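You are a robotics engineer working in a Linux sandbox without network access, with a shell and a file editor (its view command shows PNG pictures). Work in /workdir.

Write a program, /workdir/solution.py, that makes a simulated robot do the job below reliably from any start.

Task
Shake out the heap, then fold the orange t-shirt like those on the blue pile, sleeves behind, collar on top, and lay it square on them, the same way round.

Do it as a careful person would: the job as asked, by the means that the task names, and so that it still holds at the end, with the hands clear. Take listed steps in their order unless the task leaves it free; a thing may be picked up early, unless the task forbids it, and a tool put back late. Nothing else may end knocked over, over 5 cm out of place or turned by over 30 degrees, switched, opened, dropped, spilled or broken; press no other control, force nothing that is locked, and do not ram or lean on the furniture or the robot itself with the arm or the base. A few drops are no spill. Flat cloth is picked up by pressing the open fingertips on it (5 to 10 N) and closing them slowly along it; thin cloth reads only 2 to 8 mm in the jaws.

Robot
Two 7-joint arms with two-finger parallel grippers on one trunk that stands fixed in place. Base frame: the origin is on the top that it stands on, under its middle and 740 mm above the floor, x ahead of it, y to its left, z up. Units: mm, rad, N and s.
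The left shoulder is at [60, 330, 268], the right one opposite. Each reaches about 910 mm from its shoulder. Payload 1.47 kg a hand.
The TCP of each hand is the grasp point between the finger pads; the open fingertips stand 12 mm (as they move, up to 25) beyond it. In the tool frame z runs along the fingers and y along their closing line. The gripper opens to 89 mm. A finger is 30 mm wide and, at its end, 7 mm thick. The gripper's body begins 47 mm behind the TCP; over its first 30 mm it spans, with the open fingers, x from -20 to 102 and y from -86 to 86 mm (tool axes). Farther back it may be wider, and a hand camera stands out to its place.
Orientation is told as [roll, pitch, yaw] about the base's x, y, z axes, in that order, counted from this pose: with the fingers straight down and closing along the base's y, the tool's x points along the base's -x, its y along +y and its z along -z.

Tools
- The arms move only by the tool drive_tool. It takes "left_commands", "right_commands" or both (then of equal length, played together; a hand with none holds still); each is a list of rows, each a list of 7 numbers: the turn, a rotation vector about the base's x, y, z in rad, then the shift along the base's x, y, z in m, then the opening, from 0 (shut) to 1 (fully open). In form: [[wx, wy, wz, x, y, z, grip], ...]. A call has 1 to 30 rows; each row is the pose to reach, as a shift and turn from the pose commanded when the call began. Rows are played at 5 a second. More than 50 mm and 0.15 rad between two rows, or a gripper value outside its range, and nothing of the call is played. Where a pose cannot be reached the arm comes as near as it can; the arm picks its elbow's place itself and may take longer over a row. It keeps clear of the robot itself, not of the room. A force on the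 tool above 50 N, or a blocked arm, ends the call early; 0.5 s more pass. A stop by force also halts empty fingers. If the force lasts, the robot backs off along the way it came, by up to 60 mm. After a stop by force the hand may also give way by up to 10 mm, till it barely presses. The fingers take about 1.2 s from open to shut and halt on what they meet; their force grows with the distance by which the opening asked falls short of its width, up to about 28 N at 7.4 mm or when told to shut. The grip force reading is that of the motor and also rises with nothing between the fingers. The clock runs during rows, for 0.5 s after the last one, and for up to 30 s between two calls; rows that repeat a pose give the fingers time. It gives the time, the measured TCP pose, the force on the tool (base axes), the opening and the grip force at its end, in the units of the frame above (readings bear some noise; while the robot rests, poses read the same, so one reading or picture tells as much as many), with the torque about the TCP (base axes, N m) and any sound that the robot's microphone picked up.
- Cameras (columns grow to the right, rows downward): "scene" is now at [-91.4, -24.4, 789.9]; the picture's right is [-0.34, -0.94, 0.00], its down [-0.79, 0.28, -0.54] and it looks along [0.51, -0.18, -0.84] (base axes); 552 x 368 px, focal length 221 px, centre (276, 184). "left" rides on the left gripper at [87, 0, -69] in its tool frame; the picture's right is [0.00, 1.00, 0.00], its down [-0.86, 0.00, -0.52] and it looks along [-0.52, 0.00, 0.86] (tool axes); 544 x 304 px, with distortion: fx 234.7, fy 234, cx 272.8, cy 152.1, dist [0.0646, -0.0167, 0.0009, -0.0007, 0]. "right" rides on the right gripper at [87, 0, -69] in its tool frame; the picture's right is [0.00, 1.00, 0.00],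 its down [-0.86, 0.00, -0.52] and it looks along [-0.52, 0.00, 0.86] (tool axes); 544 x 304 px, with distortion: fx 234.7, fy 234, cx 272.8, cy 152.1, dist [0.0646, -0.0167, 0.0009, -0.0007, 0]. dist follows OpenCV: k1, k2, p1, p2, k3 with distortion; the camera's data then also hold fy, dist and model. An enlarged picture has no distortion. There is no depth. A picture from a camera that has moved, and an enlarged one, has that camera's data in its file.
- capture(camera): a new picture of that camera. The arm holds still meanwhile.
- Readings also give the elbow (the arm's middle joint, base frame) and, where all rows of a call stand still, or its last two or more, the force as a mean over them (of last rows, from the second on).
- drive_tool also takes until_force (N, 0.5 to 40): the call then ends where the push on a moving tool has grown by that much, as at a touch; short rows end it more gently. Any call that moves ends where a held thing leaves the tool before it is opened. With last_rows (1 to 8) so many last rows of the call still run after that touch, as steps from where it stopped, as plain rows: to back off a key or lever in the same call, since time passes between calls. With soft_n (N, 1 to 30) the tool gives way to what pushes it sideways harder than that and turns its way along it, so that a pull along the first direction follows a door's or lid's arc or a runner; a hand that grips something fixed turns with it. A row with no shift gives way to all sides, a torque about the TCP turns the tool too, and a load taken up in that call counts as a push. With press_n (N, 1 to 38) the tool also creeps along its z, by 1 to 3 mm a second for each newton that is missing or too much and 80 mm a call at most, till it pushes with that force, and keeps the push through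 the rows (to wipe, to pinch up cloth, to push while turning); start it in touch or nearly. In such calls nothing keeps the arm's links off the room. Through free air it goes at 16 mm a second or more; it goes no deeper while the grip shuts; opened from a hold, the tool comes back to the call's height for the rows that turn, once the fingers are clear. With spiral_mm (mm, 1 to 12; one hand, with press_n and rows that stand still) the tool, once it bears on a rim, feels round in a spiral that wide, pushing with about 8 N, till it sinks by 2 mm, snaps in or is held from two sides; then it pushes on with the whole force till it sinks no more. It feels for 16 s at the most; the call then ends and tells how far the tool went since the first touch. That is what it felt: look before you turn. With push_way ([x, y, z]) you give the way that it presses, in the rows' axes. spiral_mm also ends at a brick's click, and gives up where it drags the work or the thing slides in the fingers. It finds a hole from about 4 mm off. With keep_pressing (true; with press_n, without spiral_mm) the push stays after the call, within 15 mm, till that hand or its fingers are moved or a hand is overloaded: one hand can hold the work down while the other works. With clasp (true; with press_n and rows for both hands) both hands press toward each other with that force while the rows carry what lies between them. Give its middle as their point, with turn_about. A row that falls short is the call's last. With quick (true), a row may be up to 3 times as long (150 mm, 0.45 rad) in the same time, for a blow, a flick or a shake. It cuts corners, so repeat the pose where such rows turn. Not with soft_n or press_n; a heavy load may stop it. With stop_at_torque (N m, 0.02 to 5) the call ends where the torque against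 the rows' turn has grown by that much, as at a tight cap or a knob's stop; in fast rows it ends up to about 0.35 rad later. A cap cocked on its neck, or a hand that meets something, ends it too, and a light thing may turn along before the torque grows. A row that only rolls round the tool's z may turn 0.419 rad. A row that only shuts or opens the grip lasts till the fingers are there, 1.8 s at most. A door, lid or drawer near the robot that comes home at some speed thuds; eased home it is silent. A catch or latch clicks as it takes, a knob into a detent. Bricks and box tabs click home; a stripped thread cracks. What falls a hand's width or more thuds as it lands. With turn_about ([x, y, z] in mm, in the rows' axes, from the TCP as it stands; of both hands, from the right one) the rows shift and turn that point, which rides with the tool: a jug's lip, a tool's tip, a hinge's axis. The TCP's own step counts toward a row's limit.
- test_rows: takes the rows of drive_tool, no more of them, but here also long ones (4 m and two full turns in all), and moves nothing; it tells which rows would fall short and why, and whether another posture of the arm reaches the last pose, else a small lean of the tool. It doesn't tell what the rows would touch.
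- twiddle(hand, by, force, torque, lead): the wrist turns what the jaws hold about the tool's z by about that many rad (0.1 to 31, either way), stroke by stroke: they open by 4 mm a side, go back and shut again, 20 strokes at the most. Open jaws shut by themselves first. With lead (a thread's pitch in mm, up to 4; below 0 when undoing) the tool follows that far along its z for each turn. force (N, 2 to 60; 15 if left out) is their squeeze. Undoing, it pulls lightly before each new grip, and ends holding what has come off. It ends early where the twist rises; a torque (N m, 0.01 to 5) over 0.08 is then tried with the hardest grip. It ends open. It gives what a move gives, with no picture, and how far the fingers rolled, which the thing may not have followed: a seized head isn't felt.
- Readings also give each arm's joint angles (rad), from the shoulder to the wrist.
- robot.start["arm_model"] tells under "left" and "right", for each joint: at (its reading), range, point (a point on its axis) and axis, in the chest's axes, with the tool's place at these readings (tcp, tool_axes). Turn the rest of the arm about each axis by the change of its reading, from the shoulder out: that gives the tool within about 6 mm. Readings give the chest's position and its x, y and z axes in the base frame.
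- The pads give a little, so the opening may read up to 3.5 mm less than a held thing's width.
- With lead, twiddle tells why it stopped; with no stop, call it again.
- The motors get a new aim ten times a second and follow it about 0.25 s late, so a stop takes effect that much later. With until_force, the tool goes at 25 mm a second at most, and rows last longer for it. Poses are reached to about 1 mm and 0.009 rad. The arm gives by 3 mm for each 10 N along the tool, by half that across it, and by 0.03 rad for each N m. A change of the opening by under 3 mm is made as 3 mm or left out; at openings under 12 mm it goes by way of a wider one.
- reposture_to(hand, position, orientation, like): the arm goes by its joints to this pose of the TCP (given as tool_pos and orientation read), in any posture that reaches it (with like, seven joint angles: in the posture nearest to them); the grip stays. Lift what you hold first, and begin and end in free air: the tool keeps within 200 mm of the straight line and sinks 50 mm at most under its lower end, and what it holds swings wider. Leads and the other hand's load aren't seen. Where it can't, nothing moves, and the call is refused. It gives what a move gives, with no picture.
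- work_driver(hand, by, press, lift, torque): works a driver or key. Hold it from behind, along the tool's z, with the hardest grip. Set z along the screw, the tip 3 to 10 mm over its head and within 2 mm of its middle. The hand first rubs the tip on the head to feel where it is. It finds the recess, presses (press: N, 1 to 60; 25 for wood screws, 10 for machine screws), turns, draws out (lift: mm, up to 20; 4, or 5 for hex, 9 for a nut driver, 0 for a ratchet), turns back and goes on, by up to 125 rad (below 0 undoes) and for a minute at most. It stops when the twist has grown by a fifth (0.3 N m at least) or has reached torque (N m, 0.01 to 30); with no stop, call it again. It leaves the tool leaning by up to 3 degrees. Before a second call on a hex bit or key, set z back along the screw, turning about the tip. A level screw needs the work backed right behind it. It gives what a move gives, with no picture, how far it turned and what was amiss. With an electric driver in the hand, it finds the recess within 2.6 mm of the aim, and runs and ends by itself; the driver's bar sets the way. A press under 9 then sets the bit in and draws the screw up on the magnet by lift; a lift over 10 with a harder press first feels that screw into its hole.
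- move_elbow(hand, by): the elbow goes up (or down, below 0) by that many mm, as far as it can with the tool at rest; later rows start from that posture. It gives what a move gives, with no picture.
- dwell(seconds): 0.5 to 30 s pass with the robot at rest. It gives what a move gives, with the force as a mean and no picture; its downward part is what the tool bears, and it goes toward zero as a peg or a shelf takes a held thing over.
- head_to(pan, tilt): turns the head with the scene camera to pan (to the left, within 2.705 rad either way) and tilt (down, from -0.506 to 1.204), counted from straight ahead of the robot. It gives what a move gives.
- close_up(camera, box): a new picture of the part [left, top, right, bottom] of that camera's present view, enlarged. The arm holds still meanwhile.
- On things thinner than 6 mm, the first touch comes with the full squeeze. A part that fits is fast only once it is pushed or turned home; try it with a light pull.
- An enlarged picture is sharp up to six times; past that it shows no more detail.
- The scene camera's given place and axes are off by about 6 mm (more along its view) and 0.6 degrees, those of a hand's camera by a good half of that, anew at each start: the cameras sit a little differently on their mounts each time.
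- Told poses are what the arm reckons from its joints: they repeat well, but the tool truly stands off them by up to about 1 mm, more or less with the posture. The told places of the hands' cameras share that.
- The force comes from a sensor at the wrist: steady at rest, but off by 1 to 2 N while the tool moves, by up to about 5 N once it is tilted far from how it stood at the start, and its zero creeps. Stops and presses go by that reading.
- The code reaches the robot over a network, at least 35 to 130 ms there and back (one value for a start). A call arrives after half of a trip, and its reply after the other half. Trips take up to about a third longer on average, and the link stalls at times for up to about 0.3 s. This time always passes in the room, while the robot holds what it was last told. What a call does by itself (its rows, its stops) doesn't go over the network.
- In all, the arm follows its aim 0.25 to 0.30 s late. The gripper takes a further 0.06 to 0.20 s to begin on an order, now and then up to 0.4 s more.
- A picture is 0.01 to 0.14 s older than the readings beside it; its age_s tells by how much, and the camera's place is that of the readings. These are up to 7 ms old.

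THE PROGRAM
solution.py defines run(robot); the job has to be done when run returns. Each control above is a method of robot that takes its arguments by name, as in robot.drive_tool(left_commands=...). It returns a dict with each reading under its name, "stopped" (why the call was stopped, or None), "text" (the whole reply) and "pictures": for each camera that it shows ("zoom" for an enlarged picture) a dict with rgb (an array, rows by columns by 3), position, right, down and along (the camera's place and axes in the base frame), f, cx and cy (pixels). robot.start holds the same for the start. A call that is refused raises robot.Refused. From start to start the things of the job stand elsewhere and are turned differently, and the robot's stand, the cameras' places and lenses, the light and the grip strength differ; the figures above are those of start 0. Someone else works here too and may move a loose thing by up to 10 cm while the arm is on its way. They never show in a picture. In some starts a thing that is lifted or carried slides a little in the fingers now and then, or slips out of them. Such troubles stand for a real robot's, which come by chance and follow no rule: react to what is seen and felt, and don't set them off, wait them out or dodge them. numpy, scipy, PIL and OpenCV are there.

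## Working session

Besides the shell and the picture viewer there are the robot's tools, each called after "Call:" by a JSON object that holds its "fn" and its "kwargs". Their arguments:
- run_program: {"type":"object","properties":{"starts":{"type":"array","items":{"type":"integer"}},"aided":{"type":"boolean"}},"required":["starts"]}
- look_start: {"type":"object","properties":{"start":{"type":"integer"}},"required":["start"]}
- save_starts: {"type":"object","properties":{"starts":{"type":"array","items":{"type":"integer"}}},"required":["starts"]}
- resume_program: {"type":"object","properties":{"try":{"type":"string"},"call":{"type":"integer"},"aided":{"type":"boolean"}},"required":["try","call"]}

Start 0 reads:
time: 0.0
left_tool_pos: [387.9, -51.8, 331.5]
left_orientation: [0.0, 0.0, 0.0]
left_ft_force: [0.0, 0.0, 0.0]
left_wrist_torque: [0.0, 0.0, 0.0]
left_width: 88.8
left_grip_force: 0.1
left_joint angles: [0.77, 0.084, 0.096, 1.644, -0.009, 1.412, -2.274]
left_elbow: [112.0, 273.0, 556.0]
right_tool_pos: [378.5, -529.8, 331.7]
right_orientation: [0.0, 0.0, -0.002]
right_ft_force: [0.0, 0.0, 0.0]
right_wrist_torque: [0.0, 0.0, 0.0]
right_width: 88.8
right_grip_force: 0.0
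right_joint angles: [-1.011, -0.379, 0.368, 2.091, 0.134, 1.407, 2.454]
right_elbow: [42.9, -267.1, 558.0]
chest position: [-0.1, 0.2, 268.1]
chest axes: [[1.0, 0.0, 0.0], [0.0, 1.0, 0.0], [0.0, 0.0, 1.0]]
head pan, tilt: [-0.342, 1.0]
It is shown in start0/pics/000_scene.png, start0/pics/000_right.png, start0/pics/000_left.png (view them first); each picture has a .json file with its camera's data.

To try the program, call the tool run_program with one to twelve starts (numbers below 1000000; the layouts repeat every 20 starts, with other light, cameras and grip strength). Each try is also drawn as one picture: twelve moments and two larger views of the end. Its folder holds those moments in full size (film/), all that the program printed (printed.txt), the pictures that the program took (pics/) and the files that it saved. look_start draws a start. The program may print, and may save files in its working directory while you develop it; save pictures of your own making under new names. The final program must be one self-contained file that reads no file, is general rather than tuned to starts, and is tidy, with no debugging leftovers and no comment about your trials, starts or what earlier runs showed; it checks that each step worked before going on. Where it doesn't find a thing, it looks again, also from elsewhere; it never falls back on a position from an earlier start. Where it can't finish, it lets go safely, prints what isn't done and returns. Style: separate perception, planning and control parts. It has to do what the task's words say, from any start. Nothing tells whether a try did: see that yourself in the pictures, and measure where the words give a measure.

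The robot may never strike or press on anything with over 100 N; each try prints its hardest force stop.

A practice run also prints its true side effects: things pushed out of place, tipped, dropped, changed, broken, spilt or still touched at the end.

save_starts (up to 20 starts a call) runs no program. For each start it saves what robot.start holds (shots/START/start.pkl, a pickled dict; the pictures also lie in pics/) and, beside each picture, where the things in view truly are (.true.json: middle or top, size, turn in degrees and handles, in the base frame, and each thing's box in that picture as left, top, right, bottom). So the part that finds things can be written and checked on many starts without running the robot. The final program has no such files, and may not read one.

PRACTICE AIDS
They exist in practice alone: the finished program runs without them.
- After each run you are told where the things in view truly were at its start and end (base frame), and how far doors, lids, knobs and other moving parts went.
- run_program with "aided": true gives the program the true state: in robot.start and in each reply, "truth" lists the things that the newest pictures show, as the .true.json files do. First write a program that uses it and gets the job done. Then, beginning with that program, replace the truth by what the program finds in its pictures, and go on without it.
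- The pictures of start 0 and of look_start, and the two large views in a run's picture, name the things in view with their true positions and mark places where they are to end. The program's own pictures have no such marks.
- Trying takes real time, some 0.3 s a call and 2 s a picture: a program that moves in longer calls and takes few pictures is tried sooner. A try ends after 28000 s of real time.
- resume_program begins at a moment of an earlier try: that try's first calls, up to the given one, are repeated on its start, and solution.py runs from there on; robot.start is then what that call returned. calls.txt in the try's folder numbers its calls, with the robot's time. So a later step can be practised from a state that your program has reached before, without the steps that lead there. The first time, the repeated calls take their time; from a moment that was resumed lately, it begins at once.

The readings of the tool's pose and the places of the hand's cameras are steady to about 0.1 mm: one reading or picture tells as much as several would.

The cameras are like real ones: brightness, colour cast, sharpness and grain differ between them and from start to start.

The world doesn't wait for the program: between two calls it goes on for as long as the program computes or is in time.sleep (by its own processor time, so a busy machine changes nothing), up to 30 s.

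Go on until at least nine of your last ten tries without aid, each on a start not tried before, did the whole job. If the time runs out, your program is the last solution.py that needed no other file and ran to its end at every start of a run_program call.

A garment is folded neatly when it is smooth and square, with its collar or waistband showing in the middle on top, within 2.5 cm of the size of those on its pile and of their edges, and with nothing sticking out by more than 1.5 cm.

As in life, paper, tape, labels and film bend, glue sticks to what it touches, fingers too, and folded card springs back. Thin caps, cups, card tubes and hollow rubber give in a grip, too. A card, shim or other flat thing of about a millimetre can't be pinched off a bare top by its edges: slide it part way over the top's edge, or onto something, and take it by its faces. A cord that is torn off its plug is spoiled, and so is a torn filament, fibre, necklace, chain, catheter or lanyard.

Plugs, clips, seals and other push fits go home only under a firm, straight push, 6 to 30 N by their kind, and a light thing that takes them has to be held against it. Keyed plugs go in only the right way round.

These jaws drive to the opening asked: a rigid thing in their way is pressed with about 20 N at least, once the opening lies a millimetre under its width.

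```bash
cd /workdir; ls -laR . | head -50; cat start0/pics/*.json; nproc; free -g; python3 -V; pip list 2>/dev/null | head -50
```

```text
.:
total 16
drwxr-xr-x  4 agent agent 4096 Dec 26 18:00 .
drwxr-xr-x 22 root  root  4096 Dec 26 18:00 ..
drwxr-xr-x  2 agent agent 4096 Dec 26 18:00 pics
drwxr-xr-x  3 agent agent 4096 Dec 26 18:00 start0

./pics:
total 8
drwxr-xr-x 2 agent agent 4096 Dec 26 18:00 .
drwxr-xr-x 4 agent agent 4096 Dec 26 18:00 ..

./start0:
total 12
drwxr-xr-x 3 agent agent 4096 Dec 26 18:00 .
drwxr-xr-x 4 agent agent 4096 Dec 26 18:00 ..
drwxr-xr-x 2 agent agent 4096 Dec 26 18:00 pics

./start0/pics:
total 728
drwxr-xr-x 2 agent agent   4096 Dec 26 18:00 .
drwxr-xr-x 3 agent agent   4096 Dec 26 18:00 ..
-rw-r--r-- 1 agent agent    272 Jan  1  1970 000_left.json
-rw-r--r-- 1 agent agent 234085 Jan  1  1970 000_left.png
-rw-r--r-- 1 agent agent    274 Jan  1  1970 000_right.json
-rw-r--r-- 1 agent agent 224189 Jan  1  1970 000_right.png
-rw-r--r-- 1 agent agent    194 Jan  1  1970 000_scene.json
-rw-r--r-- 1 agent agent 261710 Jan  1  1970 000_scene.png
{"position": [301.9, -51.8, 401.8], "right": [0.0001, 1.0, -0.0008], "down": [0.8559, 0.0003, 0.5171], "along": [0.5171, -0.0007, -0.8559], "f": 234.7, "cx": 272.8, "cy": 152.1, "fy": 234.0, "dist": [0.0646, -0.0167, 0.0009, -0.0007, 0], "model": "radial", "age_s": 0.025}{"position": [290.4, -530.8, 400.3], "right": [0.0012, 1.0, -0.0012], "down": [0.8554, -0.0004, 0.5179], "along": [0.5179, -0.0017, -0.8554], "f": 234.7, "cx": 272.8, "cy": 152.1, "fy": 234.0, "dist": [0.0646, -0.0167, 0.0009, -0.0007, 0], "model": "radial", "age_s": 0.027}{"position": [-91.4, -24.4, 789.9], "right": [-0.335, -0.9422, 0.0], "down": [-0.7928, 0.2819, -0.5403], "along": [0.5091, -0.181, -0.8415], "f": 220.6, "cx": 276.0, "cy":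 184.0, "age_s": 0.022}2
               total        used        free      shared  buff/cache   available
Mem:               3           0           3           0           0           3
Swap:              0           0           0
Python 3.13.15
```

View /workdir/start0/pics/000_scene.png

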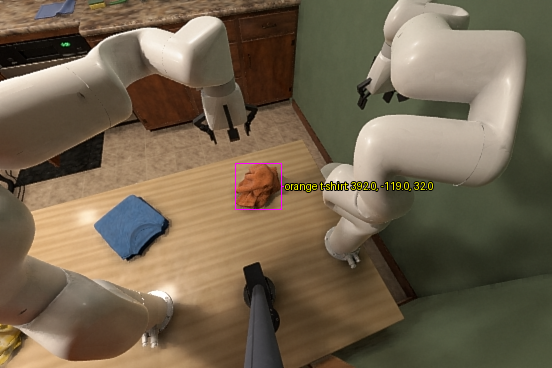

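View /workdir/start0/pics/000_left.png

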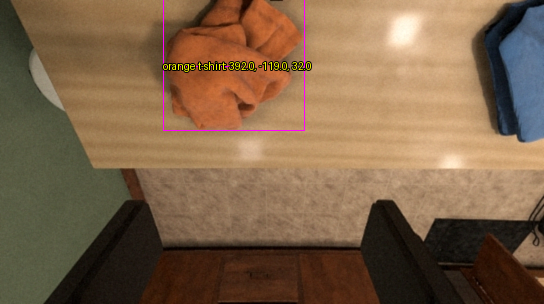

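View /workdir/start0/pics/000_right.png

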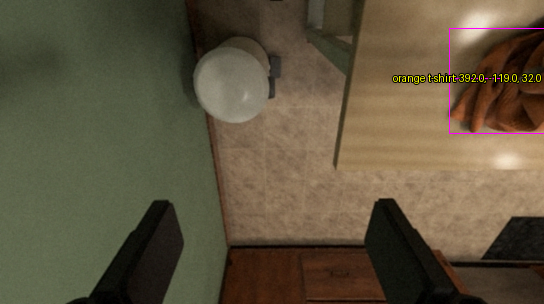

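Call:
{"fn": "save_starts", "kwargs": {"starts": [0,1,2,3,4,5,6,7,8,9,10,11,12,13,14,15,16,17,18,19]}}

```text
shots/0: start.pkl, pics/000_scene.true.json, pics/000_right.true.json, pics/000_left.true.json
shots/1: start.pkl, pics/000_scene.true.json, pics/000_right.true.json, pics/000_left.true.json
shots/2: start.pkl, pics/000_scene.true.json, pics/000_right.true.json, pics/000_left.true.json
shots/3: start.pkl, pics/000_scene.true.json, pics/000_right.true.json, pics/000_left.true.json
shots/4: start.pkl, pics/000_scene.true.json, pics/000_right.true.json, pics/000_left.true.json
shots/5: start.pkl, pics/000_scene.true.json, pics/000_right.true.json, pics/000_left.true.json
shots/6: start.pkl, pics/000_scene.true.json, pics/000_right.true.json, pics/000_left.true.json
shots/7: start.pkl, pics/000_scene.true.json, pics/000_right.true.json, pics/000_left.true.json
shots/8: start.pkl, pics/000_scene.true.json, pics/000_right.true.json, pics/000_left.true.json
shots/9: start.pkl, pics/000_scene.true.json, pics/000_right.true.json, pics/000_left.true.json
shots/10: start.pkl, pics/000_scene.true.json, pics/000_right.true.json, pics/000_left.true.json
shots/11: start.pkl, pics/000_scene.true.json, pics/000_right.true.json, pics/000_left.true.json
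shots/12: start.pkl, pics/000_scene.true.json, pics/000_right.true.json, pics/000_left.true.json
shots/13: start.pkl, pics/000_scene.true.json, pics/000_right.true.json, pics/000_left.true.json
shots/14: start.pkl, pics/000_scene.true.json, pics/000_right.true.json, pics/000_left.true.json
shots/15: start.pkl, pics/000_scene.true.json, pics/000_right.true.json, pics/000_left.true.json
shots/16: start.pkl, pics/000_scene.true.json, pics/000_right.true.json, pics/000_left.true.json
shots/17: start.pkl, pics/000_scene.true.json, pics/000_right.true.json, pics/000_left.true.json
shots/18: start.pkl, pics/000_scene.true.json, pics/000_right.true.json, pics/000_left.true.json
shots/19: start.pkl, pics/000_scene.true.json, pics/000_right.true.json, pics/000_left.true.json
```

Call:
{"fn": "look_start", "kwargs": {"start": 1}}

```text
time: 0.0
left_tool_pos: [316.4, -50.8, 372.2]
left_orientation: [-0.002, 0.002, 0.0]
left_ft_force: [0.0, 0.0, 0.0]
left_wrist_torque: [0.0, 0.0, 0.0]
left_width: 88.9
left_grip_force: 0.0
left_joint angles: [0.625, -0.059, 0.337, 1.689, 0.021, 1.508, -2.18]
left_elbow: [76.0, 296.9, 563.0]
right_tool_pos: [380.1, -461.1, 313.0]
right_orientation: [0.0, 0.002, 0.0]
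right_ft_force: [0.0, 0.0, 0.0]
right_wrist_torque: [0.0, 0.0, 0.0]
right_width: 88.9
right_grip_force: 0.0
right_joint angles: [-1.049, -0.536, 0.511, 2.222, 0.257, 1.403, 2.499]
right_elbow: [26.9, -220.9, 542.9]
chest position: [-0.0, 0.0, 268.0]
chest axes: [[1.0, 0.0, 0.0], [0.0, 1.0, 0.0], [0.0, 0.0, 1.0]]
head pan, tilt: [-0.307, 0.995]
pictures: runs/002_start1/pics/000_scene.png, runs/002_start1/pics/000_right.png, runs/002_start1/pics/000_left.png
```

```bash
cd /workdir; ls -R shots/0; cat shots/0/pics/*.true.json; python3 -c "
import pickle
d=pickle.load(open('shots/0/start.pkl','rb'))
for k,v in d.items():
    if k=='pictures':
        for c,p in v.items(): print(c,{a:(b if a!='rgb' else b.shape) for a,b in p.items()})
    else: print(k,':',v)
"; for i in $(seq 0 19); do echo $i; cat shots/$i/pics/000_scene.true.json; echo; done; python3 -m pip list 2>/dev/null; python3 -c "import cv2,scipy,numpy;print(cv2.__version__,scipy.__version__,numpy.__version__)"; which gcc g++ cc clang
```

```text
shots/0:
pics
start.pkl

shots/0/pics:
000_left.json
000_left.png
000_left.true.json
000_right.json
000_right.png
000_right.true.json
000_scene.json
000_scene.png
000_scene.true.json
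{"time_s": 0.0, "things": [{"name": "orange t-shirt", "centre": [392.0, -119.0, 32.0], "corners": [[493.0, -170.0, 4.0], [344.0, -2.0, 8.0], [294.0, -75.0, 2.0], [463.0, -219.0, 4.0]], "top_z": 111.0, "own_corners": [[471.0, -115.0, 1.0], [399.0, -124.0, 1.0], [343.0, -21.0, 1.0], [447.0, -196.0, 1.0]], "lies_open": 0.2, "neck": [308.0, -97.0, 5.0], "box": [163, -1, 304, 130]}]}{"time_s": 0.0, "things": [{"name": "orange t-shirt", "centre": [392.0, -119.0, 32.0], "corners": [[493.0, -170.0, 4.0], [344.0, -2.0, 8.0], [294.0, -75.0, 2.0], [463.0, -219.0, 4.0]], "top_z": 111.0, "own_corners": [[471.0, -115.0, 1.0], [399.0, -124.0, 1.0], [343.0, -21.0, 1.0], [447.0, -196.0, 1.0]], "lies_open": 0.2, "neck": [308.0, -97.0, 5.0], "box": [449, 28, 552, 133]}]}{"time_s": 0.0, "things": [{"name": "orange t-shirt", "centre": [392.0, -119.0, 32.0], "corners": [[493.0, -170.0, 4.0], [344.0, -2.0, 8.0], [294.0, -75.0, 2.0], [463.0, -219.0, 4.0]], "top_z": 111.0, "own_corners": [[471.0, -115.0, 1.0], [399.0, -124.0, 1.0], [343.0, -21.0, 1.0], [447.0, -196.0, 1.0]], "lies_open": 0.2, "neck": [308.0, -97.0, 5.0], "box": [235, 163, 281, 209]}]}stopped : None
text : time: 0.0
left_tool_pos: [387.9, -51.8, 331.5]
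left_orientation: [0.0, 0.0, 0.0]
left_ft_force: [0.0, 0.0, 0.0]
left_wrist_torque: [0.0, 0.0, 0.0]
left_width: 88.8
left_grip_force: 0.1
left_joint angles: [0.77, 0.084, 0.096, 1.644, -0.009, 1.412, -2.274]
left_elbow: [112.0, 273.0, 556.0]
right_tool_pos: [378.5, -529.8, 331.7]
right_orientation: [0.0, 0.0, -0.002]
right_ft_force: [0.0, 0.0, 0.0]
right_wrist_torque: [0.0, 0.0, 0.0]
right_width: 88.8
right_grip_force: 0.0
right_joint angles: [-1.011, -0.379, 0.368, 2.091, 0.134, 1.407, 2.454]
right_elbow: [42.9, -267.1, 558.0]
chest position: [-0.1, 0.2, 268.1]
chest axes: [[1.0, 0.0, 0.0], [0.0, 1.0, 0.0], [0.0, 0.0, 1.0]]
head pan, tilt: [-0.342, 1.0]
time : 0.0
left_tool_pos : [387.9, -51.8, 331.5]
left_orientation : [0.0, 0.0, 0.0]
left_ft_force : [0.0, 0.0, 0.0]
left_wrist_torque : [0.0, 0.0, 0.0]
left_width : 88.8
left_grip_force : 0.1
left_joint angles : [0.77, 0.084, 0.096, 1.644, -0.009, 1.412, -2.274]
left_elbow : [112.0, 273.0, 556.0]
right_tool_pos : [378.5, -529.8, 331.7]
right_orientation : [0.0, 0.0, -0.002]
right_ft_force : [0.0, 0.0, 0.0]
right_wrist_torque : [0.0, 0.0, 0.0]
right_width : 88.8
right_grip_force : 0.0
right_joint angles : [-1.011, -0.379, 0.368, 2.091, 0.134, 1.407, 2.454]
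right_elbow : [42.9, -267.1, 558.0]
chest position : [-0.1, 0.2, 268.1]
chest axes : [[1.0, 0.0, 0.0], [0.0, 1.0, 0.0], [0.0, 0.0, 1.0]]
head pan, tilt : [-0.342, 1.0]
scene {'position': array([-91.4, -24.4, 789.9]), 'right': array([-0.335 , -0.9422,  0.    ]), 'down': array([-0.7928,  0.2819, -0.5403]), 'along': array([ 0.5091, -0.181 , -0.8415]), 'f': 220.6, 'cx': 276.0, 'cy': 184.0, 'age_s': 0.022, 'rgb': (368, 552, 3)}
right {'position': array([ 290.4, -530.8,  400.3]), 'right': array([ 0.0012,  1.    , -0.0012]), 'down': array([ 8.554e-01, -4.000e-04,  5.179e-01]), 'along': array([ 0.5179, -0.0017, -0.8554]), 'f': 234.7, 'cx': 272.8, 'cy': 152.1, 'fy': 234.0, 'dist': array([ 0.0646, -0.0167,  0.0009, -0.0007,  0.    ]), 'model': 'radial', 'age_s': 0.027, 'rgb': (304, 544, 3)}
left {'position': array([301.9, -51.8, 401.8]), 'right': array([ 1.e-04,  1.e+00, -8.e-04]), 'down': array([8.559e-01, 3.000e-04, 5.171e-01]), 'along': array([ 5.171e-01, -7.000e-04, -8.559e-01]), 'f': 234.7, 'cx': 272.8, 'cy': 152.1, 'fy': 234.0, 'dist': array([ 0.0646, -0.0167,  0.0009, -0.0007,  0.    ]), 'model': 'radial', 'age_s': 0.025, 'rgb': (304, 544, 3)}
arm_model : {'left': {'at': [0.77056, 0.08412, 0.09547, 1.6448, -0.00785, 1.41267, -2.27504], 'range': [[-3.05433, 3.05433], [-2.02458, 2.05949], [-3.05433, 3.05433], [-0.05236, 3.15905], [-3.05433, 3.05433], [-1.65806, 3.10669], [-3.05433, 3.05433]], 'point': [[60.0, 330.0, 0.0], [60.0, 330.0, 0.0], [77.7, 312.8, 292.0], [111.6, 273.0, 287.6], [338.8, 6.2, 310.3], [338.8, 6.2, 310.3], [388.0, -51.7, 213.3]], 'axis': [[0.0, 0.0, -1.0], [0.6965, 0.7176, 0.0], [-0.0603, 0.0586, -0.9965], [0.7615, 0.6482, -0.008], [-0.6392, 0.7528, 0.1572], [0.7623, 0.6472, -0.0002], [0.0, 0.0003, 1.0]], 'slides': [False, False, False, False, False, False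, False], 'tcp': [388.0, -51.8, 63.5], 'tool_axes': [[-1.0, 0.0003, 0.0], [0.0003, 1.0, -0.0003], [0.0, -0.0003, -1.0]]}, 'right': {'at': [-1.01107, -0.37874, 0.36774, 2.0916, 0.13526, 1.40621, 2.45358], 'range': [[-3.05433, 3.05433], [-2.02458, 2.05949], [-3.05433, 3.05433], [-0.05236, 3.15905], [-3.05433, 3.05433], [-1.65806, 3.10669], [-3.05433, 3.05433]], 'point': [[60.0, -330.0, 0.0], [60.0, -330.0, 0.0], [2.5, -238.2, 272.3], [42.6, -266.7, 290.4], [319.7, -481.6, 310.3], [319.7, -481.6, 310.3], [378.4, -530.0, 213.4]], 'axis': [[0.0, 0.0, 1.0], [0.8474, 0.531, 0.0], [-0.1963, 0.3133, 0.9291], [0.6133, 0.7786, -0.1329], [0.7613, -0.6276, -0.163], [0.6361, 0.7716, 0.0001], [0.0008, -0.0005, -1.0]], 'slides': [False, False, False, False, False, False, False], 'tcp': [378.5, -530.1, 63.6], 'tool_axes': [[-1.0, 0.0013, -0.0008], [0.0013, 1.0, -0.0005], [0.0008, -0.0005, -1.0]]}}
0
{"time_s": 0.0, "things": [{"name": "orange t-shirt", "centre": [392.0, -119.0, 32.0], "corners": [[493.0, -170.0, 4.0], [344.0, -2.0, 8.0], [294.0, -75.0, 2.0], [463.0, -219.0, 4.0]], "top_z": 111.0, "own_corners": [[471.0, -115.0, 1.0], [399.0, -124.0, 1.0], [343.0, -21.0, 1.0], [447.0, -196.0, 1.0]], "lies_open": 0.2, "neck": [308.0, -97.0, 5.0], "box": [235, 163, 281, 209]}]}
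1
{"time_s": 0.0, "things": [{"name": "orange t-shirt", "centre": [392.0, -119.0, 32.0], "corners": [[493.0, -170.0, 4.0], [344.0, -2.0, 8.0], [294.0, -75.0, 2.0], [463.0, -219.0, 4.0]], "top_z": 111.0, "own_corners": [[471.0, -115.0, 1.0], [399.0, -124.0, 1.0], [343.0, -21.0, 1.0], [447.0, -196.0, 1.0]], "lies_open": 0.2, "neck": [308.0, -97.0, 5.0], "box": [238, 163, 283, 208]}, {"name": "folded blue t-shirt", "centre": [354.0, 228.0, 31.0], "size": [189.0, 229.0, 21.0], "yaw": 77.0, "tilt": 0, "foot_top_z": [21.0, 42.0], "box": [150, 187, 203, 241]}]}
2
{"time_s": 0.0, "things": [{"name": "orange t-shirt", "centre": [392.0, -119.0, 32.0], "corners": [[493.0, -170.0, 4.0], [344.0, -2.0, 8.0], [294.0, -75.0, 2.0], [463.0, -219.0, 4.0]], "top_z": 111.0, "own_corners": [[471.0, -115.0, 1.0], [399.0, -124.0, 1.0], [343.0, -21.0, 1.0], [447.0, -196.0, 1.0]], "lies_open": 0.2, "neck": [308.0, -97.0, 5.0], "box": [199, 193, 249, 246]}]}
3
{"time_s": 0.0, "things": [{"name": "orange t-shirt", "centre": [392.0, -119.0, 32.0], "corners": [[493.0, -171.0, 4.0], [344.0, -2.0, 8.0], [294.0, -75.0, 2.0], [463.0, -219.0, 4.0]], "top_z": 111.0, "own_corners": [[471.0, -115.0, 1.0], [399.0, -124.0, 1.0], [343.0, -21.0, 1.0], [447.0, -196.0, 1.0]], "lies_open": 0.2, "neck": [308.0, -97.0, 5.0], "box": [249, 161, 299, 209]}, {"name": "folded blue t-shirt", "centre": [419.0, 251.0, 31.0], "size": [189.0, 229.0, 21.0], "yaw": 96.0, "tilt": 0, "foot_top_z": [21.0, 42.0], "box": [155, 165, 207, 221]}, {"name": "folded blue t-shirt", "centre": [407.0, 242.0, 10.0], "size": [189.0, 229.0, 21.0], "yaw": 93.0, "tilt": 0, "foot_top_z": [-2.0, 22.0], "box": [160, 169, 210, 224]}]}
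4
{"time_s": 0.0, "things": [{"name": "orange t-shirt", "centre": [392.0, -119.0, 32.0], "corners": [[493.0, -171.0, 4.0], [344.0, -2.0, 8.0], [294.0, -75.0, 2.0], [463.0, -219.0, 4.0]], "top_z": 111.0, "own_corners": [[471.0, -115.0, 1.0], [399.0, -124.0, 1.0], [343.0, -21.0, 1.0], [447.0, -196.0, 1.0]], "lies_open": 0.2, "neck": [308.0, -97.0, 5.0], "box": [212, 157, 268, 213]}]}
5
{"time_s": 0.0, "things": [{"name": "orange t-shirt", "centre": [398.0, -101.0, 32.0], "corners": [[496.0, -145.0, 2.0], [327.0, -1.0, 4.0], [297.0, -50.0, 4.0], [446.0, -218.0, 8.0]], "top_z": 111.0, "own_corners": [[319.0, -105.0, 1.0], [391.0, -96.0, 1.0], [447.0, -199.0, 1.0], [343.0, -24.0, 1.0]], "lies_open": 0.2, "neck": [482.0, -123.0, 5.0], "box": [222, 162, 271, 215]}]}
6
{"time_s": 0.0, "things": [{"name": "orange t-shirt", "centre": [392.0, -119.0, 32.0], "corners": [[493.0, -170.0, 4.0], [344.0, -2.0, 8.0], [294.0, -75.0, 2.0], [463.0, -219.0, 4.0]], "top_z": 111.0, "own_corners": [[471.0, -115.0, 1.0], [399.0, -124.0, 1.0], [343.0, -21.0, 1.0], [447.0, -196.0, 1.0]], "lies_open": 0.2, "neck": [308.0, -97.0, 5.0], "box": [195, 200, 242, 250]}]}
7
{"time_s": 0.0, "things": [{"name": "orange t-shirt", "centre": [398.0, -101.0, 32.0], "corners": [[496.0, -145.0, 2.0], [327.0, -1.0, 4.0], [297.0, -50.0, 4.0], [446.0, -218.0, 8.0]], "top_z": 111.0, "own_corners": [[319.0, -105.0, 1.0], [391.0, -96.0, 1.0], [447.0, -199.0, 1.0], [343.0, -24.0, 1.0]], "lies_open": 0.2, "neck": [482.0, -123.0, 5.0], "box": [224, 158, 278, 216]}, {"name": "folded blue t-shirt", "centre": [417.0, 223.0, 31.0], "size": [189.0, 229.0, 21.0], "yaw": 79.0, "tilt": 0, "foot_top_z": [21.0, 42.0], "box": [121, 177, 181, 240]}, {"name": "folded blue t-shirt", "centre": [407.0, 225.0, 10.0], "size": [189.0, 229.0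, 21.0], "yaw": 76.0, "tilt": 0, "foot_top_z": [-2.0, 22.0], "box": [125, 182, 185, 243]}]}
8
{"time_s": 0.0, "things": [{"name": "orange t-shirt", "centre": [392.0, -119.0, 32.0], "corners": [[493.0, -171.0, 4.0], [344.0, -2.0, 8.0], [294.0, -75.0, 2.0], [463.0, -219.0, 4.0]], "top_z": 111.0, "own_corners": [[471.0, -115.0, 1.0], [399.0, -124.0, 1.0], [343.0, -21.0, 1.0], [447.0, -196.0, 1.0]], "lies_open": 0.2, "neck": [308.0, -97.0, 5.0], "box": [199, 185, 233, 232]}]}
9
{"time_s": 0.0, "things": [{"name": "orange t-shirt", "centre": [398.0, -101.0, 32.0], "corners": [[496.0, -145.0, 2.0], [327.0, -1.0, 4.0], [297.0, -50.0, 4.0], [446.0, -218.0, 8.0]], "top_z": 111.0, "own_corners": [[319.0, -105.0, 1.0], [391.0, -96.0, 1.0], [447.0, -199.0, 1.0], [343.0, -24.0, 1.0]], "lies_open": 0.2, "neck": [482.0, -123.0, 5.0], "box": [250, 154, 303, 209]}, {"name": "folded blue t-shirt", "centre": [394.0, 207.0, 31.0], "size": [189.0, 229.0, 21.0], "yaw": 90.0, "tilt": 0, "foot_top_z": [21.0, 42.0], "box": [157, 165, 214, 226]}, {"name": "folded blue t-shirt", "centre": [384.0, 204.0, 10.0], "size": [189.0, 229.0, 21.0], "yaw": 87.0, "tilt": 0, "foot_top_z": [-2.0, 22.0], "box": [161, 170, 216, 229]}]}
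10
{"time_s": 0.0, "things": [{"name": "orange t-shirt", "centre": [398.0, -101.0, 32.0], "corners": [[496.0, -145.0, 2.0], [327.0, -1.0, 4.0], [297.0, -50.0, 4.0], [446.0, -218.0, 8.0]], "top_z": 111.0, "own_corners": [[319.0, -105.0, 1.0], [391.0, -96.0, 1.0], [447.0, -199.0, 1.0], [343.0, -24.0, 1.0]], "lies_open": 0.2, "neck": [482.0, -123.0, 5.0], "box": [243, 157, 300, 217]}, {"name": "folded blue t-shirt", "centre": [403.0, 256.0, 31.0], "size": [189.0, 229.0, 21.0], "yaw": 96.0, "tilt": 0, "foot_top_z": [21.0, 42.0], "box": [127, 171, 191, 241]}, {"name": "folded blue t-shirt", "centre": [391.0, 248.0, 10.0], "size": [189.0, 229.0, 21.0], "yaw": 93.0, "tilt": 0, "foot_top_z": [-2.0, 22.0], "box": [134, 176, 194, 245]}]}
11
{"time_s": 0.0, "things": [{"name": "orange t-shirt", "centre": [398.0, -101.0, 32.0], "corners": [[496.0, -145.0, 2.0], [327.0, -1.0, 4.0], [297.0, -50.0, 4.0], [446.0, -218.0, 8.0]], "top_z": 111.0, "own_corners": [[319.0, -105.0, 1.0], [391.0, -96.0, 1.0], [447.0, -199.0, 1.0], [343.0, -24.0, 1.0]], "lies_open": 0.2, "neck": [482.0, -123.0, 5.0], "box": [240, 168, 288, 219]}, {"name": "folded blue t-shirt", "centre": [374.0, 275.0, 31.0], "size": [189.0, 229.0, 21.0], "yaw": 101.0, "tilt": 0, "foot_top_z": [21.0, 42.0], "box": [132, 188, 192, 252]}]}
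12
{"time_s": 0.0, "things": [{"name": "orange t-shirt", "centre": [392.0, -119.0, 32.0], "corners": [[493.0, -170.0, 4.0], [344.0, -2.0, 8.0], [294.0, -75.0, 2.0], [463.0, -219.0, 4.0]], "top_z": 111.0, "own_corners": [[471.0, -115.0, 1.0], [399.0, -124.0, 1.0], [343.0, -21.0, 1.0], [447.0, -196.0, 1.0]], "lies_open": 0.2, "neck": [308.0, -97.0, 5.0], "box": [252, 158, 302, 207]}, {"name": "folded blue t-shirt", "centre": [401.0, 180.0, 31.0], "size": [189.0, 229.0, 21.0], "yaw": 61.0, "tilt": 0, "foot_top_z": [21.0, 42.0], "box": [168, 164, 232, 221]}, {"name": "folded blue t-shirt", "centre": [392.0, 177.0, 10.0], "size": [189.0, 229.0, 21.0], "yaw": 58.0, "tilt": 0, "foot_top_z": [-2.0, 22.0], "box": [171, 178, 234, 225]}]}
13
{"time_s": 0.0, "things": [{"name": "orange t-shirt", "centre": [392.0, -119.0, 32.0], "corners": [[493.0, -171.0, 4.0], [344.0, -2.0, 8.0], [294.0, -75.0, 2.0], [463.0, -219.0, 4.0]], "top_z": 111.0, "own_corners": [[471.0, -115.0, 1.0], [399.0, -124.0, 1.0], [343.0, -21.0, 1.0], [447.0, -196.0, 1.0]], "lies_open": 0.2, "neck": [308.0, -97.0, 5.0], "box": [235, 163, 290, 217]}, {"name": "folded blue t-shirt", "centre": [346.0, 220.0, 31.0], "size": [189.0, 229.0, 21.0], "yaw": 112.0, "tilt": 0, "foot_top_z": [21.0, 42.0], "box": [131, 187, 204, 260]}, {"name": "folded blue t-shirt", "centre": [338.0, 212.0, 10.0], "size": [189.0, 229.0, 21.0], "yaw": 110.0, "tilt": 0, "foot_top_z": [-2.0, 22.0], "box": [155, 190, 208, 262]}]}
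14
{"time_s": 0.0, "things": [{"name": "orange t-shirt", "centre": [392.0, -119.0, 32.0], "corners": [[493.0, -170.0, 4.0], [344.0, -2.0, 8.0], [294.0, -75.0, 2.0], [463.0, -219.0, 4.0]], "top_z": 111.0, "own_corners": [[471.0, -115.0, 1.0], [399.0, -124.0, 1.0], [343.0, -21.0, 1.0], [447.0, -196.0, 1.0]], "lies_open": 0.2, "neck": [308.0, -97.0, 5.0], "box": [231, 162, 289, 220]}]}
15
{"time_s": 0.0, "things": [{"name": "orange t-shirt", "centre": [392.0, -119.0, 32.0], "corners": [[493.0, -171.0, 4.0], [344.0, -2.0, 8.0], [294.0, -75.0, 2.0], [463.0, -219.0, 4.0]], "top_z": 111.0, "own_corners": [[471.0, -115.0, 1.0], [399.0, -124.0, 1.0], [343.0, -21.0, 1.0], [447.0, -196.0, 1.0]], "lies_open": 0.2, "neck": [308.0, -97.0, 5.0], "box": [236, 160, 291, 215]}]}
16
{"time_s": 0.0, "things": [{"name": "orange t-shirt", "centre": [392.0, -119.0, 32.0], "corners": [[493.0, -171.0, 4.0], [344.0, -2.0, 8.0], [294.0, -75.0, 2.0], [463.0, -219.0, 4.0]], "top_z": 111.0, "own_corners": [[471.0, -115.0, 1.0], [399.0, -124.0, 1.0], [343.0, -21.0, 1.0], [447.0, -196.0, 1.0]], "lies_open": 0.2, "neck": [308.0, -97.0, 5.0], "box": [185, 201, 238, 258]}, {"name": "folded blue t-shirt", "centre": [405.0, 191.0, 31.0], "size": [189.0, 229.0, 21.0], "yaw": 90.0, "tilt": 0, "foot_top_z": [21.0, 42.0], "box": [82, 235, 157, 320]}, {"name": "folded blue t-shirt", "centre": [395.0, 188.0, 10.0], "size": [189.0, 229.0, 21.0], "yaw": 88.0, "tilt": 0, "foot_top_z": [-2.0, 22.0], "box": [99, 238, 162, 322]}]}
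17
{"time_s": 0.0, "things": [{"name": "orange t-shirt", "centre": [392.0, -119.0, 32.0], "corners": [[493.0, -170.0, 4.0], [344.0, -2.0, 8.0], [294.0, -75.0, 2.0], [463.0, -219.0, 4.0]], "top_z": 111.0, "own_corners": [[471.0, -115.0, 1.0], [399.0, -124.0, 1.0], [343.0, -21.0, 1.0], [447.0, -196.0, 1.0]], "lies_open": 0.2, "neck": [308.0, -97.0, 5.0], "box": [229, 161, 281, 214]}]}
18
{"time_s": 0.0, "things": [{"name": "orange t-shirt", "centre": [392.0, -119.0, 32.0], "corners": [[493.0, -171.0, 4.0], [344.0, -2.0, 8.0], [294.0, -75.0, 2.0], [463.0, -219.0, 4.0]], "top_z": 111.0, "own_corners": [[471.0, -115.0, 1.0], [399.0, -124.0, 1.0], [343.0, -21.0, 1.0], [447.0, -196.0, 1.0]], "lies_open": 0.2, "neck": [308.0, -97.0, 5.0], "box": [238, 165, 297, 223]}, {"name": "folded blue t-shirt", "centre": [395.0, 329.0, 31.0], "size": [189.0, 229.0, 21.0], "yaw": 60.0, "tilt": 0, "foot_top_z": [21.0, 42.0], "box": [85, 187, 168, 258]}, {"name": "folded blue t-shirt", "centre": [387.0, 326.0, 10.0], "size": [189.0, 229.0, 21.0], "yaw": 58.0, "tilt": 0, "foot_top_z": [-2.0, 22.0], "box": [95, 201, 171, 264]}]}
19
{"time_s": 0.0, "things": [{"name": "orange t-shirt", "centre": [392.0, -119.0, 32.0], "corners": [[493.0, -170.0, 4.0], [344.0, -2.0, 8.0], [294.0, -75.0, 2.0], [463.0, -219.0, 4.0]], "top_z": 111.0, "own_corners": [[471.0, -115.0, 1.0], [399.0, -124.0, 1.0], [343.0, -21.0, 1.0], [447.0, -196.0, 1.0]], "lies_open": 0.2, "neck": [308.0, -97.0, 5.0], "box": [253, 153, 307, 205]}]}
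4.12.0 1.16.1 2.3.5which: no gcc in (/usr/local/sbin:/usr/local/bin:/usr/sbin:/usr/bin:/sbin:/bin)
which: no g++ in (/usr/local/sbin:/usr/local/bin:/usr/sbin:/usr/bin:/sbin:/bin)
which: no cc in (/usr/local/sbin:/usr/local/bin:/usr/sbin:/usr/bin:/sbin:/bin)
which: no clang in (/usr/local/sbin:/usr/local/bin:/usr/sbin:/usr/bin:/sbin:/bin)
```

```bash
cd /workdir; mkdir -p tmp; python3 -c "
import pickle,numpy as np,cv2
for g in range(2):
  ims=[]
  for i in range(g*10,g*10+10):
    d=pickle.load(open(f'shots/{i}/start.pkl','rb'))
    im=d['pictures']['scene']['rgb'].copy()
    cv2.putText(im,str(i),(5,25),0,0.9,(255,255,0),2)
    ims.append(im)
  ims+= [ims[0]*0]*2
  M=np.vstack([np.hstack(ims[r*3:r*3+3]) for r in range(4)])
  cv2.imwrite(f'tmp/scenes{g}.png',M[...,::-1])
"
```

```text
(no output)
```

View /workdir/tmp/scenes0.png

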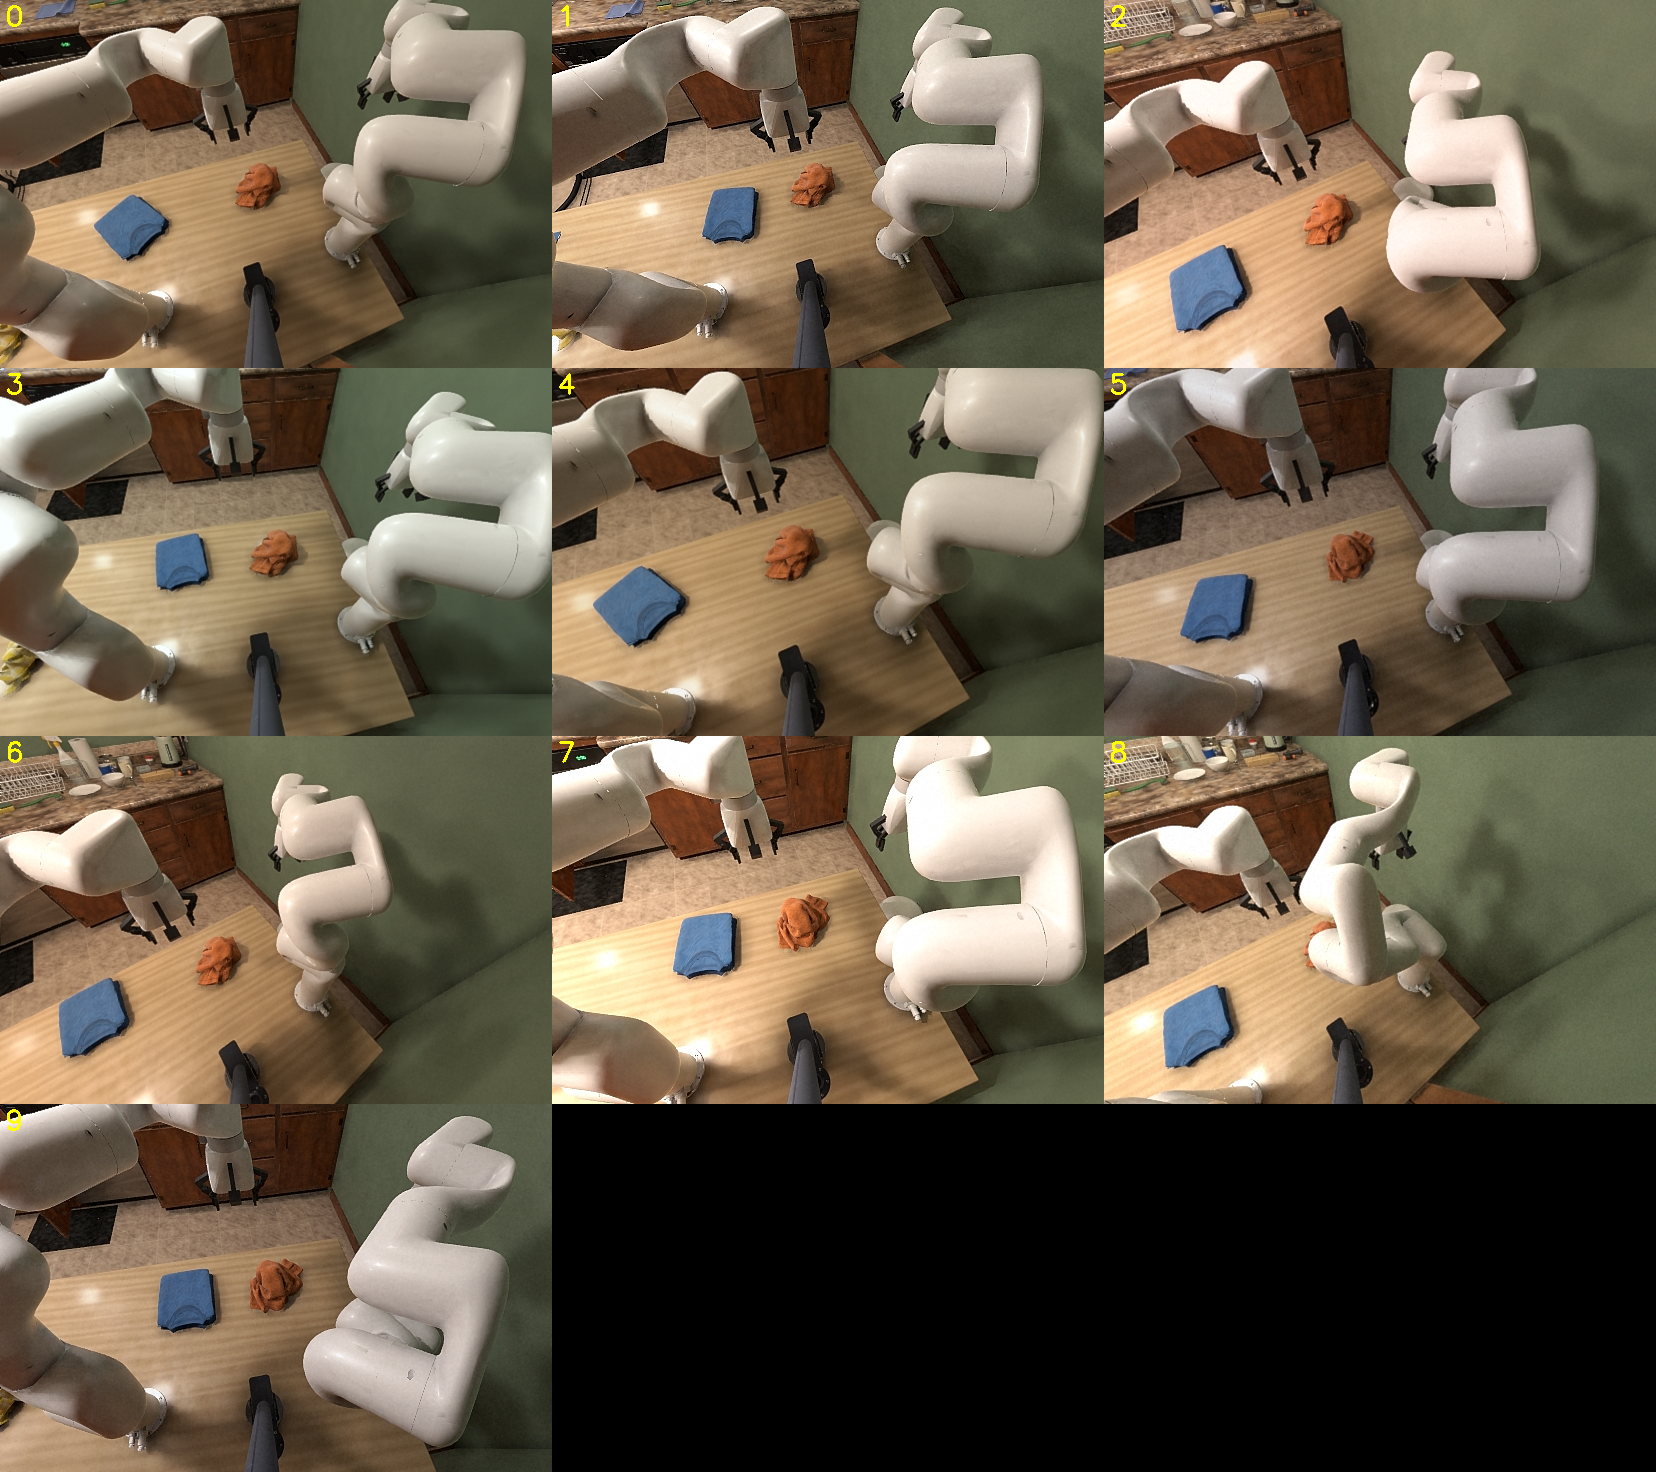

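View /workdir/tmp/scenes1.png

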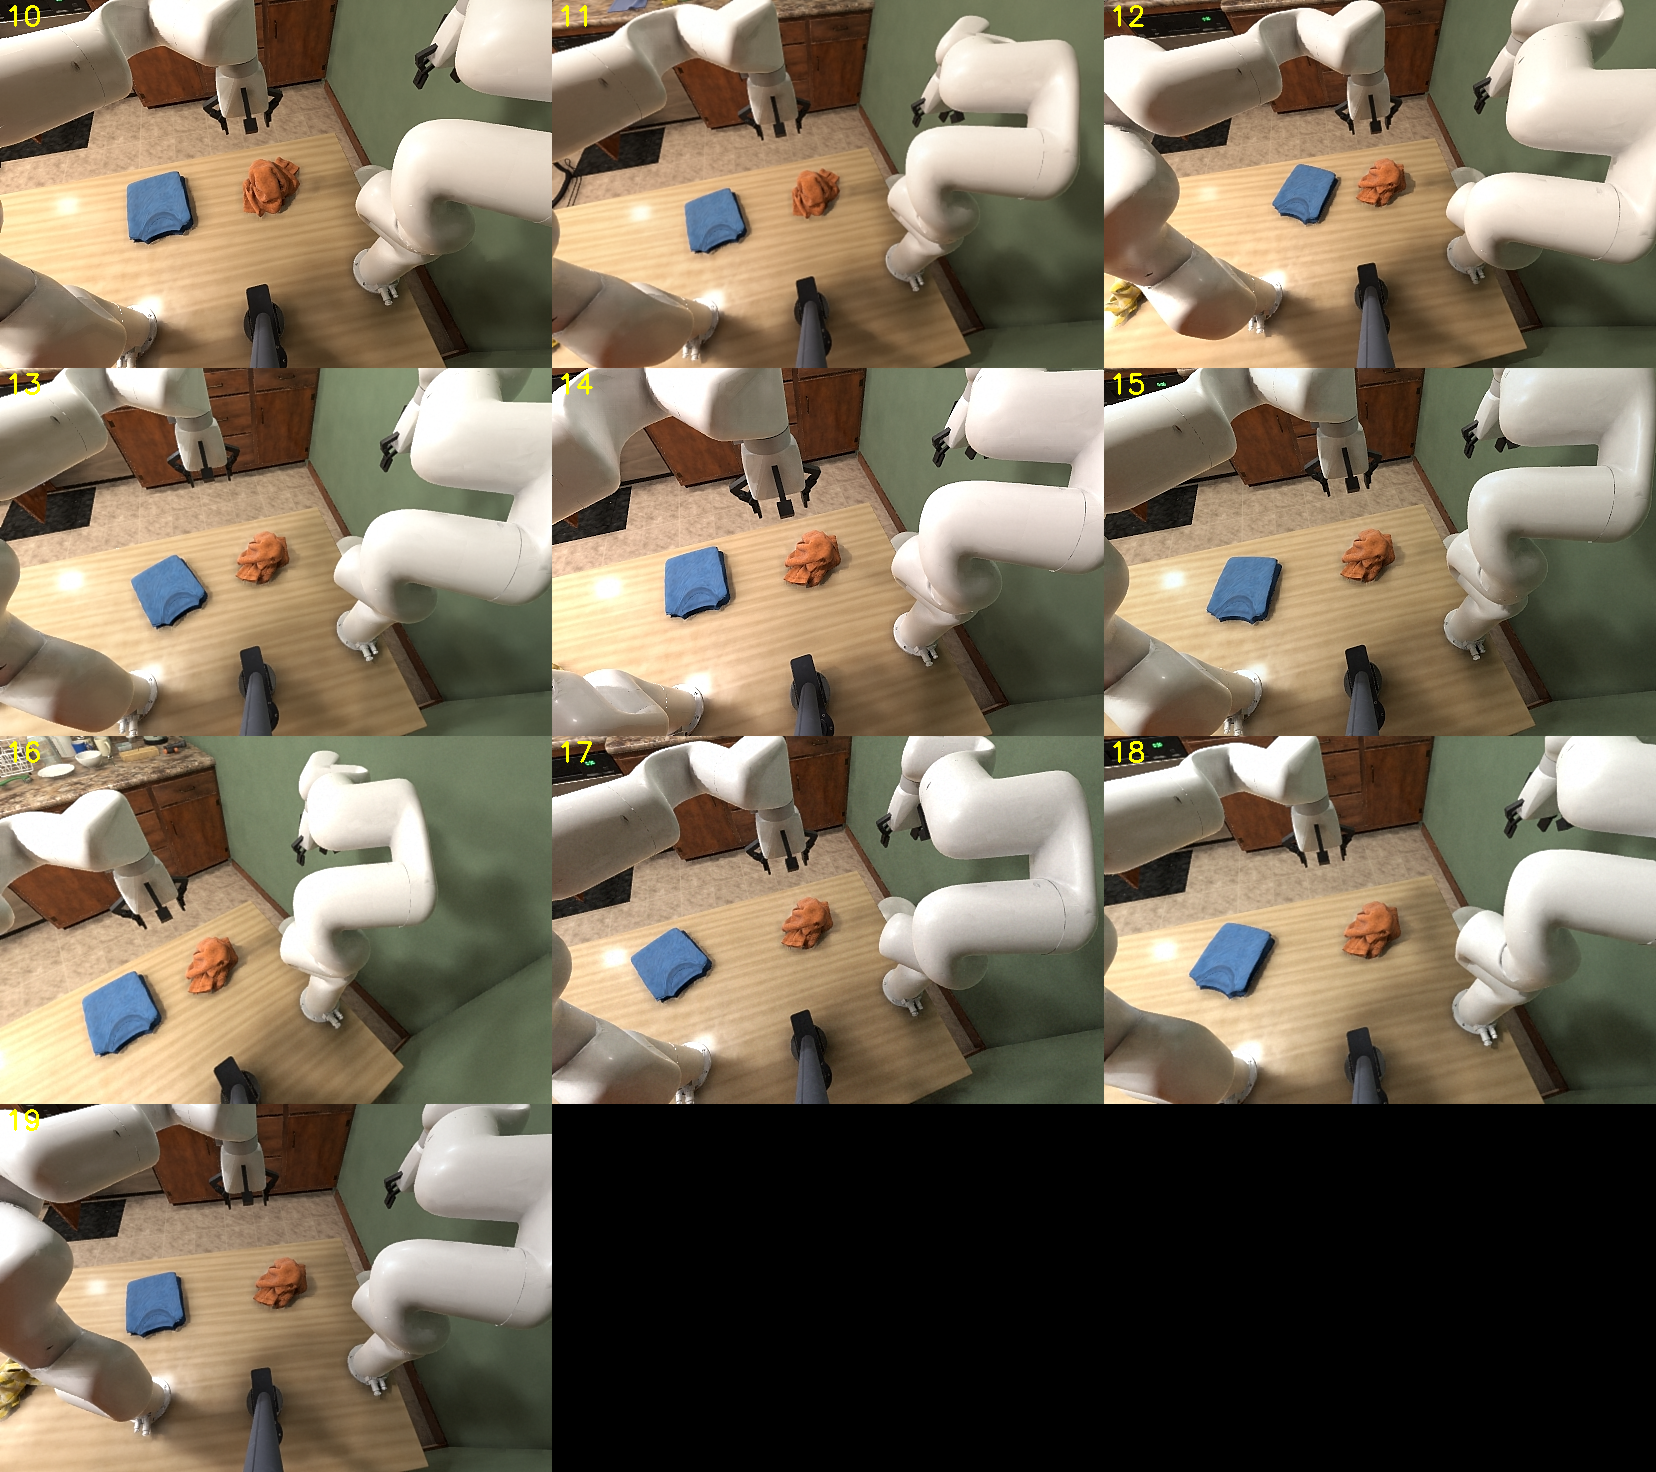

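```bash
cd /workdir; cat > lib0.py <<'EOF'
import time, pickle
import numpy as np, cv2
from scipy.spatial.transform import Rotation as Rot

HANDS=("left","right")
R0=np.diag([-1.,1.,-1.])
def rpy(o): return Rot.from_euler("xyz",o)
class Ctl:
    def __init__(s,robot):
        s.r=robot; s.last=robot.start; s.n=0
        s.grip={h:min(1.0,robot.start[h+"_width"]/88.8) for h in HANDS}
        for h in HANDS:
            if s.grip[h]<0.2: s.grip[h]=0.0
            if s.grip[h]>0.97: s.grip[h]=1.0
    def pos(s,h): return np.array(s.last[h+"_tool_pos"],float)
    def rot(s,h): return rpy(s.last[h+"_orientation"])
    def call(s,name,**k):
        t=time.time()
        r=getattr(s.r,name)(**k)
        if "left_tool_pos" in r: s.last=r
        s.n+=1
        print(f"[{s.n}] {name} t={r.get('time')} real={time.time()-t:.1f} stop={r.get('stopped')} pics={list(r.get('pictures',{}))}",
              *[f"| {h[0]} {r.get(h+'_tool_pos')} {r.get(h+'_orientation')} F{r.get(h+'_ft_force')} w{r.get(h+'_width')}" for h in HANDS if h+'_tool_pos' in r],flush=True)
        return r
    def path(s,step=45.,turn=0.14,hold=0,**kw):
        """left=[(pos,rot|None,grip|None),...]"""
        way={h:kw.pop(h) for h in HANDS if h in kw}
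        nseg=max(len(w) for w in way.values())
        cur={h:(s.pos(h),s.rot(h),s.grip[h]) for h in way}
        poses={h:[] for h in way}
        for i in range(nseg):
            tgt={}
            n=1
            for h,w in way.items():
                p,r,g=w[min(i,len(w)-1)]
                p=cur[h][0] if p is None else np.array(p,float)
                r=cur[h][1] if r is None else (r if isinstance(r,Rot) else rpy(r))
                g=cur[h][2] if g is None else g
                tgt[h]=(p,r,g)
                n=max(n,int(np.ceil(np.linalg.norm(p-cur[h][0])/step)),int(np.ceil((r*cur[h][1].inv()).magnitude()/turn)))
            for h in way:
                p0,r0,g0=cur[h];p,r,g=tgt[h];rv=(r*r0.inv()).as_rotvec()
                for k in range(1,n+1):
                    f=k/n
                    poses[h].append((p0+f*(p-p0),Rot.from_rotvec(f*rv)*r0,g0+f*(g-g0)))
            cur=tgt
        for h in way: poses[h]+= [poses[h][-1]]*hold
        return s.play(poses,**kw)
    def play(s,poses,**kw):
        N=len(next(iter(poses.values())))
        base={h:(s.pos(h),s.rot(h)) for h in poses}
        for a in range(0,N,30):
            cmd={}
            for h,ps in poses.items():
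                p0,r0=base[h]
                cmd[h+"_commands"]=[[*map(float,(r*r0.inv()).as_rotvec()),*map(float,(p-p0)/1000),float(np.clip(g,0,1))] for p,r,g in ps[a:a+30]]
                base[h]=ps[a:a+30][-1][:2]; s.grip[h]=ps[a:a+30][-1][2]
            r=s.call("drive_tool",**cmd,**kw)
            if r["stopped"]: print(r["text"][:300]); break
        return r
    def save(s,name,obj): pickle.dump(obj,open(name+".pkl","wb"))
    def snap(s,cam,name=None):
        r=s.call("capture",camera=cam)
        return r["pictures"][cam]
    def zoom(s,cam,box):
        r=s.call("close_up",camera=cam,box=[int(b) for b in box])
        return r["pictures"]["zoom"]
def project(pic,P):
    d=np.asarray(P,float)-pic["position"]
    z=d@pic["along"]; x=d@pic["right"]/z; y=d@pic["down"]/z
    if "dist" in pic and pic["dist"] is not None:
        k1,k2,p1,p2,k3=pic["dist"]; r2=x*x+y*y; a=1+k1*r2+k2*r2**2+k3*r2**3
        x,y=x*a+2*p1*x*y+p2*(r2+2*x*x), y*a+p1*(r2+2*y*y)+2*p2*x*y
    return np.stack([pic["cx"]+pic["f"]*x,pic["cy"]+pic.get("fy",pic["f"])*y],-1)
def box_of(pic,pts):
    uv=project(pic,pts); h,w=pic["rgb"].shape[:2]
    return [max(0,uv[:,0].min()),max(0,uv[:,1].min()),min(w,uv[:,0].max()),min(h,uv[:,1].max())]
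EOF
cat lib0.py > solution.py; cat >> solution.py <<'EOF'
def run(robot):
    c=Ctl(robot)
    print(robot.start.get("truth"))
    r=c.path(left=[((400,300,330),None,None)])
    print(r["text"]); print(r.keys())
    r=c.call("head_to",pan=0.0,tilt=1.0)
    p=c.snap("scene")
    c.zoom("scene",box_of(p,[(100,-420,0),(600,-420,0),(100,400,0),(600,400,0)]))
    c.path(left=[((420,240,250),(0,0.5,0),None)])
    c.snap("left")
    c.path(left=[((420,240,250),(0,-0.5,0),None)])
    c.snap("left")
    c.path(left=[((450,550,330),(0,0,0),None)])
    p=c.snap("scene")
    c.zoom("scene",box_of(p,[(250,100,0),(550,100,0),(250,400,0),(550,400,0)]))
    c.zoom("scene",box_of(p,[(250,30,0),(550,30,0),(250,-270,0),(550,-270,0)]))
    r=c.call("head_to",pan=0.9,tilt=0.8)
    c.snap("scene")
    r=c.call("dwell",seconds=5)
    print(r["text"])
EOF
```

```text
(no output)
```

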